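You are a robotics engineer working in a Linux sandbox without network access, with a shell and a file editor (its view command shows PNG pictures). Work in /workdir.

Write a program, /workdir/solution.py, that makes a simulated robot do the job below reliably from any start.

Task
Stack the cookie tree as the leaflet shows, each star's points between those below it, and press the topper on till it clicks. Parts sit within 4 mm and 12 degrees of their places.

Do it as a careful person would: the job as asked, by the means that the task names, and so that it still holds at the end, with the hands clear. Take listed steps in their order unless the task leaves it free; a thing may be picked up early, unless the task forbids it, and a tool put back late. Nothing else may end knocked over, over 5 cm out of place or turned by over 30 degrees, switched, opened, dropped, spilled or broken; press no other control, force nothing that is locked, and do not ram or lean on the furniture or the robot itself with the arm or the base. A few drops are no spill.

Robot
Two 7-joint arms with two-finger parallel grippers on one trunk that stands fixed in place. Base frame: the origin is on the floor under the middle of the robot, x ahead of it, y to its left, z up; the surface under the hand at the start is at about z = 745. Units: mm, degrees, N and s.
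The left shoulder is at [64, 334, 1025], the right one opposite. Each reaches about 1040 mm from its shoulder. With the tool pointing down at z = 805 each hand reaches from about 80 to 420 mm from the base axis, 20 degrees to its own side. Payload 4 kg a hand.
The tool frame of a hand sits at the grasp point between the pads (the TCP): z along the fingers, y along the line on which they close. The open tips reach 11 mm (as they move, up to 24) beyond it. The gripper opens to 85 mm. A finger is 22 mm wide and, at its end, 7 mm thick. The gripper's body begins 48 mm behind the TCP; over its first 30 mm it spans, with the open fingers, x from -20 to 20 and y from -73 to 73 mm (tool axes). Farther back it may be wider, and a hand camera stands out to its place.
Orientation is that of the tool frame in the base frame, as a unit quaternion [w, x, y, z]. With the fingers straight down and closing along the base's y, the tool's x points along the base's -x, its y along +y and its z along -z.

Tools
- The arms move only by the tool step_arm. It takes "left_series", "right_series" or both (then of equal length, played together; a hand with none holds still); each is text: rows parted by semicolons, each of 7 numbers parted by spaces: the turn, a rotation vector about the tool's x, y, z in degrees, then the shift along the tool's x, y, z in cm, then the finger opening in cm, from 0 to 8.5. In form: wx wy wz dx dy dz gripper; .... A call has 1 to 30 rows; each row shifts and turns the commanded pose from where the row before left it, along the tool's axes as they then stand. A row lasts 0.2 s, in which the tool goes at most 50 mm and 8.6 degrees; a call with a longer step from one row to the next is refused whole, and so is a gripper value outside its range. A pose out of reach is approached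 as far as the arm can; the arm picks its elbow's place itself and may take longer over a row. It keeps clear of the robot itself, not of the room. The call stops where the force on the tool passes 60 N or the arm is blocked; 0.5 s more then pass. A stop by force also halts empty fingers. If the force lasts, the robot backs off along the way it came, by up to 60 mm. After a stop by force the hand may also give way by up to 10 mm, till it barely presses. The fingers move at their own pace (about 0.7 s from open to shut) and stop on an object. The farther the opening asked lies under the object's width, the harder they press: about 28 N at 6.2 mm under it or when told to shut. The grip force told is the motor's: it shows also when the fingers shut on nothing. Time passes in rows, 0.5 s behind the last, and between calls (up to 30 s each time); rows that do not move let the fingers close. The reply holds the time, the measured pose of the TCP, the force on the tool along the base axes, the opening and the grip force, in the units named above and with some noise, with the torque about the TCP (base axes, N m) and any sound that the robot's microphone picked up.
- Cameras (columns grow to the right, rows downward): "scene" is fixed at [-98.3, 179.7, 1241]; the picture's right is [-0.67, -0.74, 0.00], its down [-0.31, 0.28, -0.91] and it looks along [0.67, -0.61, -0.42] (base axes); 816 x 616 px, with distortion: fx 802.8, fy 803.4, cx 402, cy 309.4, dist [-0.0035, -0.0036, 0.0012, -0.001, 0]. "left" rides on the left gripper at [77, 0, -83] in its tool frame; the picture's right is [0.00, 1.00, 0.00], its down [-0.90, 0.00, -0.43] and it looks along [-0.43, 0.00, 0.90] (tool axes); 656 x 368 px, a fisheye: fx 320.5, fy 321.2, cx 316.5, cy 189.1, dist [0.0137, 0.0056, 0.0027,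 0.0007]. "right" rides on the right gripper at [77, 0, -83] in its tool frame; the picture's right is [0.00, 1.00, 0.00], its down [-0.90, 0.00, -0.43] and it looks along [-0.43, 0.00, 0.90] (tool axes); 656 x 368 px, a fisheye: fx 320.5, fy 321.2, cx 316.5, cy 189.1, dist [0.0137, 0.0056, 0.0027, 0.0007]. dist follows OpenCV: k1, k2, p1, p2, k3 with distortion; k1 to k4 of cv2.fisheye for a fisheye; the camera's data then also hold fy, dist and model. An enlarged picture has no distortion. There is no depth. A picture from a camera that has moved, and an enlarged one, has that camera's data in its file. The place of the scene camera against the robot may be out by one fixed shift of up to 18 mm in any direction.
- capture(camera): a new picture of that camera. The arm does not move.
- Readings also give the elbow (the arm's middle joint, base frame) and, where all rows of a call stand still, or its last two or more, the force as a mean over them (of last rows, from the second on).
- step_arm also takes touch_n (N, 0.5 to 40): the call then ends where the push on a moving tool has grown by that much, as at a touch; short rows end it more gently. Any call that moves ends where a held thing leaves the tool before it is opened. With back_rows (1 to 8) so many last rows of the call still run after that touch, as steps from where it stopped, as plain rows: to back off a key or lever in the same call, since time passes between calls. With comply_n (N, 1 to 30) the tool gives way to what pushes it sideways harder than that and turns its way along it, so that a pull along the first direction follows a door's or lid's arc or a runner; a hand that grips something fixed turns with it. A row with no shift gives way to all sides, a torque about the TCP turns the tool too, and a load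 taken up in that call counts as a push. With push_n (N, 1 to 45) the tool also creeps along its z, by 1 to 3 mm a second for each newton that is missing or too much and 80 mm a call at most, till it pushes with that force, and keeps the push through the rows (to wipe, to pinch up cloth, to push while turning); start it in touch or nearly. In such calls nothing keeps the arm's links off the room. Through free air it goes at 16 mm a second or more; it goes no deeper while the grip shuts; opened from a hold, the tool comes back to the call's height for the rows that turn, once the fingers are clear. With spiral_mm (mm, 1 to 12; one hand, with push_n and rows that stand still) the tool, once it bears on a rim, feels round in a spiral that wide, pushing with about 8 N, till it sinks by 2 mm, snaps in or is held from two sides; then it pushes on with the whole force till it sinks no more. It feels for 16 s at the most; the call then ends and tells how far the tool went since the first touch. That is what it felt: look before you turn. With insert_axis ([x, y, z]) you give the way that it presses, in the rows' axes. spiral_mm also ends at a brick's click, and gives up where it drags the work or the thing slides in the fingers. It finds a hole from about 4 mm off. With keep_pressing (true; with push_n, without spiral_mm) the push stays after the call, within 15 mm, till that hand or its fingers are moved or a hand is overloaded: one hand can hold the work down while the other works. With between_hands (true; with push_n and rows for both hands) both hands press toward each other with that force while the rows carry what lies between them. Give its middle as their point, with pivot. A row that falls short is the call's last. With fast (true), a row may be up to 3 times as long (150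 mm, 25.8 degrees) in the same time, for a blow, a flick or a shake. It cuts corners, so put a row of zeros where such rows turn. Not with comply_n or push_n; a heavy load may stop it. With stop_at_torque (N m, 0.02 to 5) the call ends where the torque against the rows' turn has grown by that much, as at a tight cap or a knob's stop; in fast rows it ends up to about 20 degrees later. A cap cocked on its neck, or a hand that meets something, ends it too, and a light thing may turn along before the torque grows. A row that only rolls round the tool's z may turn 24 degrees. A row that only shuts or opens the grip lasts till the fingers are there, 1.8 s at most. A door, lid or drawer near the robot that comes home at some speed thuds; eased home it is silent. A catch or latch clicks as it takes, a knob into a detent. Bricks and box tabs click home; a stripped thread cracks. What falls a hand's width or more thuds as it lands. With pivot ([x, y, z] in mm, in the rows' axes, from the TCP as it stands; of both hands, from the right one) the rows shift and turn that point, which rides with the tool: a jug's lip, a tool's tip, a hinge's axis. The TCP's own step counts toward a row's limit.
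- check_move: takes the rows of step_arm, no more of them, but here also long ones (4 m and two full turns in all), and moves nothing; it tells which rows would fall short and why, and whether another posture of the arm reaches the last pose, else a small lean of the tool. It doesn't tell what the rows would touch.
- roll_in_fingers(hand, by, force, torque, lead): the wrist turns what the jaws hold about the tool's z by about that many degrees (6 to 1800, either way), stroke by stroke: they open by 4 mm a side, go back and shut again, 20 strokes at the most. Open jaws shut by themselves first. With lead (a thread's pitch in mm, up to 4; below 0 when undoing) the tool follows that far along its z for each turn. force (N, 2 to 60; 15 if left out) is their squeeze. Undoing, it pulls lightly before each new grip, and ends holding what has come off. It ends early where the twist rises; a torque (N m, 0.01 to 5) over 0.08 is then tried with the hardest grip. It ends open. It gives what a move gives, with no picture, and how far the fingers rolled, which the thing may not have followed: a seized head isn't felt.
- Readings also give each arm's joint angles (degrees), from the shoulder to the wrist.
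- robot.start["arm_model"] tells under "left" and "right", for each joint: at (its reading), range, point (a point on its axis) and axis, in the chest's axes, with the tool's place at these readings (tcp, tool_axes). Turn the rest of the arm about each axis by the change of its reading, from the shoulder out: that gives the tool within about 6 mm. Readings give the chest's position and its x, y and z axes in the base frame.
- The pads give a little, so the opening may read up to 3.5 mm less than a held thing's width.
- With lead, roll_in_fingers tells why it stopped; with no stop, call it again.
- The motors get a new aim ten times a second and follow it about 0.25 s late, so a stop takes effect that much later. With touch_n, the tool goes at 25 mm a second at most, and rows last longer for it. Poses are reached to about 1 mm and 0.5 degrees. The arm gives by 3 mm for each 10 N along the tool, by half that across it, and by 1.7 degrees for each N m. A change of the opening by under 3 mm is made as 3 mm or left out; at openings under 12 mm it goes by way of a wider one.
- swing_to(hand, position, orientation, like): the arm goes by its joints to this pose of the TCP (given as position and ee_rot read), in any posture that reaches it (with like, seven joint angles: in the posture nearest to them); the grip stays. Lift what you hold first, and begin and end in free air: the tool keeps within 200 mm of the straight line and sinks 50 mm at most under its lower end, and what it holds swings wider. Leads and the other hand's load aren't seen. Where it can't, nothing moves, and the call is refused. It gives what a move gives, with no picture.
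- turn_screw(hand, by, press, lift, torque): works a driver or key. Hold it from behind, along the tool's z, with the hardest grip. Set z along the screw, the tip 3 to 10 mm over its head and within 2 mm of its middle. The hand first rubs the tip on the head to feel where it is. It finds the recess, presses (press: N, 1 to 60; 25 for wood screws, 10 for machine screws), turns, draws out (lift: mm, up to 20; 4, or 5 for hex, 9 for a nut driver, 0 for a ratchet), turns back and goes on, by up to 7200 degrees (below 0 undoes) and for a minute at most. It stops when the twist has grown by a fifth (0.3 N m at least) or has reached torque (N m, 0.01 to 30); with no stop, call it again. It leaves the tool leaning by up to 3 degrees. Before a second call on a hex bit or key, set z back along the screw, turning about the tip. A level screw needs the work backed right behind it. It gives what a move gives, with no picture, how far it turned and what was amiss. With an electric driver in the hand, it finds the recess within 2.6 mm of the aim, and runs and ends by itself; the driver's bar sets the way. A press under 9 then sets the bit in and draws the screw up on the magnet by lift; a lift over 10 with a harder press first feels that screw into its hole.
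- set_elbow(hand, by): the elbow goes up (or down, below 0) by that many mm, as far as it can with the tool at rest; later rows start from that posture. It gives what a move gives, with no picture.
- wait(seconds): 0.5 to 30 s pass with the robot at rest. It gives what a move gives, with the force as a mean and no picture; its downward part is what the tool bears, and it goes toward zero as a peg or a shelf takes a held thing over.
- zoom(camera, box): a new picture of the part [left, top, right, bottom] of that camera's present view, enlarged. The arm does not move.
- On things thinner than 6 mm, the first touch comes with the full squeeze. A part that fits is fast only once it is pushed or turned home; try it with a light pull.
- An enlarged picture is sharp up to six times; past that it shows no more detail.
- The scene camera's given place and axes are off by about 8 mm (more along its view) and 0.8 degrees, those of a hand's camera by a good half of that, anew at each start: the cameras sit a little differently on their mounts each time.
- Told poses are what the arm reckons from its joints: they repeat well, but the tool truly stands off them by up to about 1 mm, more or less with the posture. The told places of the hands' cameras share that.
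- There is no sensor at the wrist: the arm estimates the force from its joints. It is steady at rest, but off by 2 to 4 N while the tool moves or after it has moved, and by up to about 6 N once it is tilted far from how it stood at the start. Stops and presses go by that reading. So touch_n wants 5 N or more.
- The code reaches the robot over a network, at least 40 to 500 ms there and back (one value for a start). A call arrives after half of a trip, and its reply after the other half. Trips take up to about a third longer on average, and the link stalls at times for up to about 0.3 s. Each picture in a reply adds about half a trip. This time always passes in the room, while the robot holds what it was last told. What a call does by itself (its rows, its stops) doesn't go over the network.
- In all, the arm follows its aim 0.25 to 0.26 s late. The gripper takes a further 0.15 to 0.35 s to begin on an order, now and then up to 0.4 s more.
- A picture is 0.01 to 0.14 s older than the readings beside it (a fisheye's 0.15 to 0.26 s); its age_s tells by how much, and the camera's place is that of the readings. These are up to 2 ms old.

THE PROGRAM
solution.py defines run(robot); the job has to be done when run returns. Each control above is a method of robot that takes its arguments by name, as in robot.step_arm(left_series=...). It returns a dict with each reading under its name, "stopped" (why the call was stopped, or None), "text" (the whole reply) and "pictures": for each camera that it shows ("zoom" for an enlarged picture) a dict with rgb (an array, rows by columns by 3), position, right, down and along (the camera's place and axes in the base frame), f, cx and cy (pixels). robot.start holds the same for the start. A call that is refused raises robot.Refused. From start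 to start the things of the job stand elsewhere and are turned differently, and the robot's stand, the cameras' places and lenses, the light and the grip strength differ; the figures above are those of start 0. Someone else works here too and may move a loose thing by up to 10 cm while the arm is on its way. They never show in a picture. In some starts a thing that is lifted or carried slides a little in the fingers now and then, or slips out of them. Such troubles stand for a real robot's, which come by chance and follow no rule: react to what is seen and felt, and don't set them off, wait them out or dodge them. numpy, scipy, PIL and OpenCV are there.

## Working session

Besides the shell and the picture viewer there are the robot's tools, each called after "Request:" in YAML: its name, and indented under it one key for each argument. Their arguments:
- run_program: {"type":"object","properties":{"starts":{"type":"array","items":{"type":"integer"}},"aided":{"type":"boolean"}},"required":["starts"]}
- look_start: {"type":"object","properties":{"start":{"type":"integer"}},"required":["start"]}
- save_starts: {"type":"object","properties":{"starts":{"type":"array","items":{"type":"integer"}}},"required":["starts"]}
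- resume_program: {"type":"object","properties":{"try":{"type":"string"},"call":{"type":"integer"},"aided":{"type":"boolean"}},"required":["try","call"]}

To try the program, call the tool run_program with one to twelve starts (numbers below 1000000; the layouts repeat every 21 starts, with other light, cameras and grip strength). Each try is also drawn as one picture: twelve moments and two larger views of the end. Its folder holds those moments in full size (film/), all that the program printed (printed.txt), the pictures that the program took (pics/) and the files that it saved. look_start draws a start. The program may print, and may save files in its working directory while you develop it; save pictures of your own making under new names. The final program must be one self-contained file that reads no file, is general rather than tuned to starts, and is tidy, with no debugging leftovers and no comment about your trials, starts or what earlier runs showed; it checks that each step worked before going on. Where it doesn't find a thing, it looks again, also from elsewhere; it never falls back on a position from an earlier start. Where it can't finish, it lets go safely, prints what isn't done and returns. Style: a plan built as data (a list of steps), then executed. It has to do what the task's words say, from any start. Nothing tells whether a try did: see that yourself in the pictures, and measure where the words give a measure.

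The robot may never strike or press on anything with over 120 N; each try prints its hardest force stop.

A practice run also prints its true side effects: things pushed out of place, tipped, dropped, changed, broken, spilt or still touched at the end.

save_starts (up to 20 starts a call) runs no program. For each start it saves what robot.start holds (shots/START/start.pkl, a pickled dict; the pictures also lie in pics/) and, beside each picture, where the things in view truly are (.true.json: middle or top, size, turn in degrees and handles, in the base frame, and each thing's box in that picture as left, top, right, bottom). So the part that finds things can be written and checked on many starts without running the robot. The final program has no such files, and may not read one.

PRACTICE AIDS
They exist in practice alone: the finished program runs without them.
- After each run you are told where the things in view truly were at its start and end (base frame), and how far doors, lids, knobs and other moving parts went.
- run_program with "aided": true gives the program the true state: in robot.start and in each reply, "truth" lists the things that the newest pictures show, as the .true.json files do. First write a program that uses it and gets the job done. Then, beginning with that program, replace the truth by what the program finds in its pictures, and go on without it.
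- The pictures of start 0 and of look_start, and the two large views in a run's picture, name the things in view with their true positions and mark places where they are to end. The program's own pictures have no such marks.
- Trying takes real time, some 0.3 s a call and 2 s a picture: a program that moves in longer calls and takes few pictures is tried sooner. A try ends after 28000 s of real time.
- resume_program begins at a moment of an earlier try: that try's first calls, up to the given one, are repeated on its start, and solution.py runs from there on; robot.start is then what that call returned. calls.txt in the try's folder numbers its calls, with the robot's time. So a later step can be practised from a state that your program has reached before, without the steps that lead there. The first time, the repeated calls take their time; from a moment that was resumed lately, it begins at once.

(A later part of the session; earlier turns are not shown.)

```bash
cd /workdir && sed -n '/part 12/,$p' runs/031_start161/log.txt | cut -c1-240 | head -60
```

```text
[ 782.3 c468] ===== put on part 12, the mint (real 1544)
[ 782.3 c468] grasps mint 13 ('[733.6 -74.5 757.5] y88.8 l90.1', 'hand', '[729.1 -62.2 775.7] y88.8 l159.1', 'grip', 12, 'cost', 57.0)
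[ 787.6 c470]    . step_arm 17  [756.1, -62.9, 862.8] F [0.3, -1.9, -1.3] op 40.5 0.0 q [32, 71, 21, 21, 0, 83, -120]  
[ 787.6 c471] follow_up [185] 0.90 [733.  -74.1 757.5] y88.9 l90.1 moved [-0.7  0.4  0. ] | ring mint [733.0, -75.0, 757.0] y179.0 t90
[ 789.6 c472]    . step_arm 3  [726.3, -61.5, 855.8] F [1.1, -1.6, 0.7] op 40.5 0.0 q [36, 65, 21, 38, 1, 74, -121]  
[ 793.4 c473]    . step_arm 9 {'touch_n': 6} [727.6, -62.1, 781.4] F [0.1, -0.9, 1.3] op 40.5 0.1 q [37, 69, 21, 41, 0, 66, -123]  
[ 793.4 c474] follow_up [185, 186] 0.90 [733.4 -74.8 756.7] y89.0 l90.1 moved [ 0.4 -0.7 -0.8] | ring mint [733.0, -75.0, 757.0] y179.0 t90
[ 795.3 c475]    . step_arm 4 {'touch_n': 6} [727.6, -62.2, 775.2] F [0.4, -0.7, 2.0] op 40.5 0.0 q [37, 70, 21, 42, 0, 65, -123]  
[ 797.2 c476]    . step_arm 1  [727.4, -62.4, 776.4] F [-0.8, -1.4, 2.3] op 24.4 36.1 q [37, 70, 21, 42, 0, 66, -123]  
[ 797.2 c477] gauge 187 0.88 [0. 0. 0.] [-1.1 -0.1 -0.5] vs plan [-1.2  0.4  1.8]
[ 799.0 c478]    . step_arm 4  [727.5, -62.7, 794.7] F [0.4, -1.5, -0.2] op 24.4 35.8 q [37, 68, 21, 41, 0, 67, -122]  
[ 799.0 c479] hold 188 [0.86] local [ 0.1 -0.  -0.4] tip [  82.9  397.3 -144.6] y87.7 l90.1 | ring mint [732.0, -75.0, 775.0] y178.0 t90
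[ 799.0 c479] TROUBLE the mint cannot go on the dowel as it is held pic 188 last fit (0.86, '[732.5 -74.7 774.2] y87.5 l90.1')
[ 803.7 c480]    . step_arm 17  [727.6, -62.3, 990.9] F [1.4, -0.6, 0.0] op 24.4 35.9 q [32, 66, 22, 7, 0, 101, -117]  
[ 803.7 c480] SET DOWN
[ 812.1 c482]    . step_arm 30  [427.0, -673.4, 973.3] F [0.0, -0.8, 2.0] op 24.4 35.7 q [-47, 46, 47, 106, 96, -102, -34]  
[ 813.6 c483]    . step_arm 4  [394.7, -739.2, 972.8] F [-0.7, -0.6, 0.9] op 24.4 35.9 q [-65, 54, 31, 82, 104, -108, -37]  
[ 821.0 c484]    . step_arm 10 {'touch_n': 8} [394.8, -739.7, 811.0] F [-2.0, -0.4, 3.0] op 24.4 36.0 q [-71, 69, 20, 80, 106, -97, -26]  
[ 823.5 c485]    . step_arm 9 {'touch_n': 6} [394.4, -740.1, 779.9] F [-1.5, -2.0, 2.7] op 24.4 35.4 q [-71, 73, 20, 78, 105, -96, -24]  
[ 824.3 c486]    . step_arm 1 {'touch_n': 12} [394.5, -740.2, 780.2] F [-1.3, -2.1, 2.7] op 24.4 35.8 q [-71, 73, 20, 78, 105, -96, -24]  
[ 825.6 c487]    . step_arm 1  [394.5, -740.2, 780.2] F [-1.3, -2.0, 2.7] op 40.0 0.1 q [-71, 73, 20, 78, 105, -96, -24]  
[ 827.3 c488]    . step_arm 5  [374.5, -752.0, 800.9] F [-0.9, -0.3, 0.3] op 40.0 0.1 q [-73, 71, 20, 77, 106, -98, -25]  
[ 831.2 c489]    . step_arm 16  [373.2, -751.1, 983.5] F [-0.9, -1.9, -1.5] op 40.0 0.0 q [-74, 52, 19, 79, 111, -104, -40]  
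[ 833.1 c490]    . step_arm 1  [373.2, -751.0, 983.1] F [-0.9, -1.9, -1.4] op 84.7 0.1 q [-74, 52, 19, 79, 111, -104, -40]  
[ 836.8 c491]    . step_arm 13  [670.4, -502.6, 978.3] F [0.5, -0.3, 1.9] op 84.7 0.0 q [-2, 52, 43, 44, 148, -92, -123]  
[ 838.7 c493]    . step_arm 5  [637.3, -440.6, 978.4] F [0.9, -1.1, 0.4] op 84.7 0.0 q [9, 45, 45, 60, 150, -85, -124]  
[ 838.7 c494]   locate Mint [189, 190] [0.34, 0.27, 0.26, 0.35, 0.4] [ 674.5 -460.1  930.6] y75.6 l82.7
[ 838.7 c494] inspect [ 649.5 -472.   892. ] None None
[ 844.9 c495]    . step_arm 29  [506.5, -457.1, 998.6] F [1.7, -0.4, 0.5] op 84.7 0.0 q [24, 70, 119, 87, 112, -117, -176]  
[ 844.9 c495] TROUBLE the arm fell short pic 190 last fit (0.4, '[ 674.5 -460.1  930.6] y75.6 l82.7')
[ 845.8 c496]    . step_arm 1  [505.7, -457.0, 998.6] F [2.0, -0.5, 0.3] op 84.7 0.0 q [24, 69, 118, 87, 112, -118, -175]  
[ 846.7 c497]    . step_arm 1  [505.7, -457.0, 998.5] F [2.2, -0.5, 0.1] op 84.7 0.0 q [24, 69, 118, 87, 112, -118, -175]  
[ 848.0 c498]    . step_arm 13  [505.5, -457.1, 997.5] F [1.8, -0.5, 0.4] op 84.7 0.0 q [24, 69, 118, 88, 112, -117, -175]  
[ 848.0 c498] TROUBLE the arm fell short pic 190 last fit (0.4, '[ 674.5 -460.1  930.6] y75.6 l82.7')
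[ 848.9 c499]    . step_arm 1  [505.5, -457.2, 997.6] F [1.9, -0.5, 0.4] op 84.7 0.0 q [24, 69, 118, 88, 112, -117, -175]  
[ 849.8 c500]    . step_arm 1  [505.5, -457.2, 997.6] F [2.0, -0.5, 0.4] op 84.7 0.0 q [24, 69, 118, 88, 112, -117, -175]  
[ 851.1 c501]    . step_arm 13  [504.8, -457.4, 997.5] F [2.5, -0.3, 0.4] op 84.7 0.1 q [24, 69, 118, 88, 112, -117, -176]  
[ 851.1 c501] TROUBLE the arm fell short pic 190 last fit (0.4, '[ 674.5 -460.1  930.6] y75.6 l82.7')
[ 852.0 c502]    . step_arm 1  [504.9, -457.4, 997.5] F [2.5, -0.2, 0.3] op 84.7 0.2 q [24, 69, 118, 88, 112, -117, -176]  
[ 852.9 c503]    . step_arm 1  [504.9, -457.4, 997.5] F [2.5, -0.2, 0.4] op 84.7 0.3 q [24, 69, 118, 88, 112, -117, -176]  
[ 854.4 c504]    . step_arm 13  [504.2, -458.5, 996.9] F [1.8, 0.1, -0.3] op 84.7 0.1 q [24, 70, 119, 88, 112, -117, -176]  
[ 854.4 c504] TROUBLE the arm fell short pic 190 last fit (0.4, '[ 674.5 -460.1  930.6] y75.6 l82.7')
[ 855.2 c505]    . step_arm 1  [504.6, -458.3, 996.5] F [1.7, 0.2, -0.3] op 84.7 0.1 q [24, 70, 119, 88, 112, -117, -176]  
[ 856.1 c506]    . step_arm 1  [504.6, -458.3, 996.6] F [1.7, 0.1, -0.2] op 84.7 0.0 q [24, 70, 119, 88, 112, -117, -176]  
[ 857.5 c507]    . step_arm 13  [503.7, -458.8, 996.0] F [2.1, 0.0, 0.0] op 84.7 0.0 q [24, 70, 119, 88, 112, -117, -175]  
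[ 857.5 c507] TROUBLE the arm fell short pic 190 last fit (0.4, '[ 674.5 -460.1  930.6] y75.6 l82.7')
[ 858.3 c508]    . step_arm 1  [503.8, -458.8, 996.4] F [2.0, -0.2, -0.1] op 84.7 0.0 q [24, 70, 119, 88, 112, -117, -176]  
[ 859.2 c509]    . step_arm 1  [503.8, -458.8, 996.3] F [2.1, -0.3, -0.1] op 84.7 0.1 q [24, 70, 119, 88, 112, -117, -176]  
[ 860.6 c510]    . step_arm 13  [503.3, -458.8, 995.2] F [1.8, 0.0, 0.3] op 84.7 0.1 q [23, 70, 120, 89, 111, -118, -175]  
[ 860.6 c510] TROUBLE the arm fell short pic 190 last fit (0.4, '[ 674.5 -460.1  930.6] y75.6 l82.7')
[ 861.5 c511]    . step_arm 1  [503.4, -458.9, 995.3] F [2.0, 0.0, 0.4] op 84.7 0.1 q [23, 70, 119, 89, 111, -118, -175]  
[ 862.3 c512]    . step_arm 1  [503.4, -458.9, 995.3] F [1.8, 0.0, 0.3] op 84.7 0.2 q [23, 70, 119, 89, 111, -118, -175]  
[ 863.6 c513]    . step_arm 13  [503.4, -459.0, 995.3] F [2.0, 0.0, 0.2] op 84.7 0.1 q [23, 70, 119, 89, 111, -118, -175]  
[ 863.6 c513] TROUBLE the arm fell short pic 190 last fit (0.4, '[ 674.5 -460.1  930.6] y75.6 l82.7')
[ 864.5 c514]    . step_arm 1  [503.4, -458.9, 995.3] F [1.9, -0.1, 0.2] op 84.7 0.0 q [23, 70, 119, 89, 111, -118, -175]  
[ 865.4 c515]    . step_arm 1  [503.4, -459.0, 995.3] F [1.8, -0.1, 0.3] op 84.7 0.0 q [23, 70, 119, 89, 111, -118, -175]  
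[ 866.7 c516]    . step_arm 13  [502.6, -460.2, 994.1] F [1.6, 0.8, 0.8] op 84.7 0.1 q [23, 70, 119, 89, 111, -118, -175]  
[ 866.7 c516] TROUBLE the arm fell short pic 190 last fit (0.4, '[ 674.5 -460.1  930.6] y75.6 l82.7')
[ 867.7 c517]    . step_arm 1  [502.7, -460.1, 994.2] F [1.5, 0.7, 0.8] op 84.7 0.0 q [23, 70, 119, 89, 111, -118, -175]  
[ 868.5 c518]    . step_arm 1  [502.7, -460.1, 994.2] F [1.7, 0.7, 0.8] op 84.7 0.1 q [23, 70, 119, 89, 111, -118, -175]  
```

```bash
cd /workdir && grep -v '   \. ' runs/031_start149/log.txt | cut -c1-200 | head -100
```

```text
[   0.0 c0] STRESS 0 knock
[   0.0 c0] ASKEW {0: 25.367063542200125}
[   0.0 c0] ===== park the left arm (real 0)
[   4.1 c1] ===== calibrate the camera (real 4)
[  21.3 c13] stand 0.34 [ 578.6 -419.6  918.8] y0.0 l0.0
[  21.3 c13] leaflet 0.30 [ 781.  -349.7  747. ] y-1.1 l28.2
[  21.3 c13] boards [(0.5, '[ 537.9 -681.6  750. ] y-270.0 l0.0'), (0.32, '[ 623.2 -195.6  750. ] y-0.5 l0.0')]
[  56.2 c28]   locate Icing [7] [0.06, 0.29, 0.19, 0.18] [ 571.7 -193.1  766.2] y30.0 l4.2
[  56.2 c28]   locate Icing [7] [0.19, 0.88, 0.35, 0.33] [ 568.1 -197.3  780. ] y29.7 l0.7
[  56.2 c28]   locate Icing [8] [0.35, 0.39, 0.32, 0.29] [ 573.3 -192.1  770. ] y30.8 l4.8
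[  56.2 c28]   locate Icing [9] [0.3, 0.81, 0.29, 0.25] [ 567.7 -196.9  780. ] y29.7 l0.4
[  56.2 c28]   locate Icing [10] [0.31, 0.38, 0.3, 0.29] [ 569.6 -194.5  774.4] y30.7 l9.0
[  56.2 c28]   locate Icing [11] [0.29, 0.27, 0.29, 0.31] [ 576.3 -188.6  753.8] y29.2 l2.7
[  56.2 c28]   locate Icing [12] [0.28, 0.42, 0.32, 0.3] [ 581.1 -186.9  775.5] y30.6 l6.0
[  56.2 c28] calibration None
[  56.2 c28] TROUBLE the pictures of the giant star do not agree pic 12 last fit (0.3, '[ 573.5 -197.5  746.7] y31.0 l3.8')
[  90.7 c47] stand 0.29 [ 579.  -425.5  919. ] y0.0 l0.0
[  90.7 c47] leaflet 0.35 [ 794.1 -375.9  747.1] y-0.9 l28.0
[  90.7 c47] boards [(0.33, '[ 623.2 -196.1  750. ] y-0.5 l0.0'), (0.27, '[ 536.8 -679.   750. ] y-268.5 l0.0')]
[ 128.0 c62]   locate Icing [21] [0.09, 0.18, 0.17, 0.17] [ 572.  -193.3  766.6] y29.6 l1.5
[ 128.0 c62]   locate Icing [21] [0.26, 0.89, 0.36, 0.33] [ 568.1 -197.   779.9] y29.7 l0.6
[ 128.0 c62]   locate Icing [22] [0.27, 0.39, 0.31, 0.33] [ 573.5 -192.3  770. ] y30.6 l5.0
[ 128.0 c62]   locate Icing [23] [0.37, 0.83, 0.32, 0.27] [ 567.5 -196.2  779.6] y29.9 l0.1
[ 128.0 c62]   locate Icing [24] [0.32, 0.38, 0.34, 0.3] [ 570.3 -194.3  772.9] y30.5 l10.9
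[ 128.0 c62]   locate Icing [25] [0.3, 0.49, 0.29, 0.31] [ 580.9 -196.9  777.3] y29.3 l4.5
[ 128.0 c62]   locate Icing [26] [0.35, 0.91, 0.32, 0.3] [ 583.7 -184.5  780. ] y29.6 l0.4
[ 128.0 c62] calibration None
[ 128.0 c62] TROUBLE the pictures of the giant star do not agree pic 26 last fit (0.3, '[ 573.6 -197.2  747.1] y29.8 l3.1')
[ 162.7 c81] stand 0.54 [ 574.5 -423.5  919.1] y0.0 l0.0
[ 162.7 c81] leaflet 0.42 [ 782.6 -370.1  747. ] y-1.6 l28.1
[ 162.7 c81] boards [(0.33, '[ 623.1 -194.2  750. ] y-0.5 l0.0'), (0.39, '[ 538.1 -679.5  750. ] y-269.9 l0.0')]
[ 200.5 c96]   locate Icing [35] [0.07, 0.03, 0.18, 0.18] [ 572.  -191.1  759.5] y24.0 l3.0
[ 200.5 c96]   locate Icing [35] [0.18, 0.16, 0.16, 0.18] [ 571.8 -191.   759.9] y24.4 l1.8
[ 200.5 c96]   locate Icing [36] [0.15, 0.14, 0.17, 0.11] [ 576.1 -195.6  766.1] y24.0 l2.2
[ 200.5 c96]   locate Icing [37] [0.16, 0.17, 0.17, 0.13] [ 563.5 -180.8  756. ] y23.7 l2.1
[ 200.5 c96]   locate Icing [38] [0.17, 0.19, 0.16, 0.11] [ 568.1 -195.3  764.8] y23.2 l4.1
[ 200.5 c96]   locate Icing [39] [0.18, 0.21, 0.17, 0.1] [ 578.1 -196.1  765.7] y24.4 l2.4
[ 200.5 c96]   locate Icing [40] [0.18, 0.2, 0.17, 0.11] [ 580.9 -187.1  765.2] y24.3 l3.1
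[ 200.5 c96] calibration None
[ 200.5 c96] TROUBLE the pictures of the giant star do not agree pic 40 last fit (0.11, '[ 575.8 -191.8  749.1] y24.0 l2.9')
[ 235.4 c115] stand 0.31 [ 573.8 -427.1  919.1] y0.0 l0.0
[ 235.4 c115] leaflet 0.33 [ 780.3 -349.   747.1] y-1.5 l28.1
[ 235.4 c115] boards [(0.39, '[ 536.8 -681.5  750. ] y-269.9 l0.0'), (0.28, '[ 625.2 -196.2  750. ] y-0.5 l0.0')]
[ 273.4 c130]   locate Icing [49] [0.07, 0.23, 0.19, 0.2] [ 570.2 -192.2  769.5] y31.6 l4.3
[ 273.4 c130]   locate Icing [49] [0.19, 0.89, 0.3, 0.33] [ 567.8 -197.1  780. ] y29.7 l0.6
[ 273.4 c130]   locate Icing [50] [0.3, 0.47, 0.16, 0.28] [ 568.  -197.6  780. ] y29.7 l0.2
[ 273.4 c130]   locate Icing [51] [0.26, 0.87, 0.3, 0.19] [ 567.9 -197.5  779.7] y29.7 l0.3
[ 273.4 c130]   locate Icing [52] [0.29, 0.35, 0.3, 0.18] [ 570.5 -195.2  772.7] y32.0 l11.6
[ 273.4 c130]   locate Icing [53] [0.26, 0.17, 0.23, 0.3] [ 577.8 -188.4  754.3] y31.3 l2.7
[ 273.4 c130]   locate Icing [54] [0.35, 0.89, 0.25, 0.29] [ 583.7 -184.5  780. ] y29.7 l0.4
[ 273.4 c130] calibration None
[ 273.4 c130] TROUBLE the pictures of the giant star do not agree pic 54 last fit (0.29, '[ 584.1 -186.   753.2] y30.7 l0.5')
[ 307.8 c149] stand 0.32 [ 579.9 -426.4  919.1] y0.0 l0.0
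[ 307.8 c149] leaflet 0.36 [ 796.7 -375.9  747. ] y-1.2 l27.6
[ 307.8 c149] boards [(0.34, '[ 624.2 -196.1  750. ] y-0.5 l0.0'), (0.29, '[ 539.1 -677.   750. ] y-269.9 l0.0')]
[ 345.4 c164]   locate Icing [63] [0.07, 0.23, 0.18, 0.2] [ 569.7 -191.6  760.3] y30.4 l4.4
[ 345.4 c164]   locate Icing [63] [0.37, 0.9, 0.37, 0.31] [ 567.8 -197.1  779.9] y29.7 l0.6
[ 345.4 c164]   locate Icing [64] [0.33, 0.4, 0.34, 0.31] [ 572.2 -193.5  771.9] y30.5 l6.2
[ 345.4 c164]   locate Icing [65] [0.3, 0.86, 0.3, 0.28] [ 567.7 -196.6  780. ] y29.7 l0.4
[ 345.4 c164]   locate Icing [66] [0.31, 0.39, 0.32, 0.27] [ 570.7 -193.7  772.4] y30.7 l12.0
[ 345.4 c164]   locate Icing [67] [0.34, 0.27, 0.28, 0.31] [ 572.7 -194.1  762.5] y31.9 l4.9
[ 345.4 c164]   locate Icing [68] [0.35, 0.35, 0.32, 0.3] [ 579.6 -187.6  772.6] y30.1 l4.9
[ 345.4 c164] calibration None
[ 345.4 c164] TROUBLE the pictures of the giant star do not agree pic 68 last fit (0.3, '[ 572.5 -198.3  745.2] y31.6 l5.2')
[ 382.7 c183] stand 0.52 [ 574.7 -423.3  919. ] y0.0 l0.0
[ 382.7 c183] leaflet 0.26 [ 780.4 -350.1  747.1] y-1.0 l27.9
[ 382.7 c183] boards [(0.33, '[ 623.1 -194.4  750. ] y-0.5 l0.0'), (0.38, '[ 537.8 -679.6  750. ] y-269.8 l0.0')]
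[ 420.2 c198]   locate Icing [77] [0.09, 0.3, 0.17, 0.2] [ 569.9 -192.1  761.3] y30.0 l4.2
[ 420.2 c198]   locate Icing [77] [0.15, 0.89, 0.31, 0.33] [ 567.9 -197.1  779.7] y29.7 l0.7
[ 420.2 c198]   locate Icing [78] [0.25, 0.38, 0.32, 0.3] [ 573.  -193.3  771.6] y30.1 l5.5
[ 420.2 c198]   locate Icing [79] [0.32, 0.65, 0.3, 0.28] [ 567.8 -194.9  777.5] y29.7 l1.9
[ 420.2 c198]   locate Icing [80] [0.29, 0.28, 0.32, 0.27] [ 571.1 -188.5  754.9] y29.7 l4.0
[ 420.2 c198]   locate Icing [81] [0.34, 0.51, 0.28, 0.32] [ 579.2 -197.1  776.7] y29.1 l5.0
[ 420.2 c198]   locate Icing [82] [0.35, 0.41, 0.33, 0.29] [ 581.1 -186.7  775.6] y30.5 l6.1
[ 420.2 c198] calibration None
[ 420.2 c198] TROUBLE the pictures of the giant star do not agree pic 82 last fit (0.29, '[ 574.  -197.2  748. ] y30.3 l2.9')
[ 456.0 c217] stand 0.49 [ 575.  -422.9  919.1] y0.0 l0.0
[ 456.0 c217] leaflet 0.30 [ 780.8 -350.6  747. ] y-1.1 l28.3
[ 456.0 c217] boards [(0.31, '[ 622.3 -196.3  750. ] y-0.5 l0.0'), (0.38, '[ 537.4 -682.6  750. ] y-269.9 l0.0')]
[ 493.4 c232]   locate Icing [91] [0.1, 0.25, 0.19, 0.17] [ 571.1 -190.3  766.2] y32.3 l6.3
[ 493.4 c232]   locate Icing [91] [0.23, 0.88, 0.3, 0.18] [ 567.8 -197.1  780. ] y29.7 l0.6
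[ 493.4 c232]   locate Icing [92] [0.2, 0.51, 0.16, 0.29] [ 567.7 -197.4  780. ] y29.7 l0.4
[ 493.4 c232]   locate Icing [93] [0.24, 0.86, 0.29, 0.28] [ 567.8 -196.8  779.9] y29.8 l0.2
[ 493.4 c232]   locate Icing [94] [0.22, 0.68, 0.13, 0.15] [ 567.7 -197.   779.2] y30.1 l2.1
[ 493.4 c232]   locate Icing [95] [0.3, 0.92, 0.22, 0.29] [ 582.1 -199.   780. ] y29.7 l0.4
[ 493.4 c232]   locate Icing [96] [0.28, 0.87, 0.28, 0.12] [ 583.7 -184.5  780. ] y29.7 l0.4
[ 493.4 c232] calibration (array([-2.9,  1.2, 21.8]), array([ 0.2,  0.1, -0.3]))
[ 493.4 c232] stand 0.57 [ 587.2 -423.3  919. ] y0.0 l0.0
[ 493.4 c232] leaflet 0.54 [ 781.7 -365.8  747. ] y-0.8 l29.0
[ 493.4 c232] boards [(0.57, '[ 541.1 -677.5  749.9] y-269.4 l0.0'), (0.49, '[ 632.3 -198.4  749.9] y89.9 l0.0')]
[ 507.4 c236]   locate Dowel [97, 98] [0.88, 0.88, 0.88, 0.89, 0.88] [ 588.3 -423.3  918.6] y0.2 l0.0
[ 507.4 c236] dowel [ 588.3 -423.3  918.6] was [ 587.2 -423.3  919. ] hand [ 577.2 -434.8 1025.7] y60.5 l180.0 | marble co [588.0, -424.0, 832.0] y-88.0 t0
[ 507.4 c236] ===== find the parts (real 775)
[ 513.8 c241]   locate Icing [99, 100] [0.07, 0.8, 0.27, 0.19] [ 576.1 -190.9  761.3] y30.0 l0.5
[ 513.8 c241]   locate Icing [99, 100] [0.06, 0.25, 0.23, 0.07] [ 576.2 -191.4  761.6] y35.3 l2.2
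[ 513.8 c241]   locate Icing [99, 100] [0.09, 0.19, 0.19, 0.27] [ 580.4 -185.2  760.4] y30.4 l1.9
[ 513.8 c241]   locate Icing [99, 100] [0.06, 0.08, 0.11, 0.13] [ 570.7 -219.   764. ] y41.5 l5.8
[ 513.8 c241]   locate Icing [99, 100] [0.11, 0.08, 0.08, 0.09] [ 558.6 -201.   759.4] y-0.5 l4.0
[ 513.8 c241]   locate Icing [99, 100] [0.06, 0.22, 0.12, 0.15] [ 567.2 -206.8  761.7] y30.1 l3.9
[ 513.8 c241] inspect [ 573.8 -191.6  754.9] ('giant star', '[ 576.1 -190.8  761.2] y30.1 l0.0') | giant sta [576.0, -191.0, 766.0] y-90.0 t0
```

```bash
cd /workdir && ls && wc -l src/*.py && cat STRESS && cat build.sh
```

```text
STRESS
build.sh
dev
pics
runs
shots
show.py
solution.py
src
src_v16
src_v17
src_v18
src_v19
src_v20
src_v21
src_v22
start0
  114 src/a_geometry.py
  343 src/b_shapes.py
  294 src/c_vision.py
  174 src/d_detect.py
  182 src/e_arm.py
  193 src/f_scene.py
  506 src/g_job.py
 1806 total
dict(id=6, modes=['knock','knock','edge'], topper=1, star=0, mint=0, limit=5000)
#!/bin/sh
cd /workdir; if [ "$1" = final ]; then cat src/*.py > solution.py; else cat src/*.py dev/hooks.py > solution.py; fi
python3 -c "import solution" && wc -l solution.py
```

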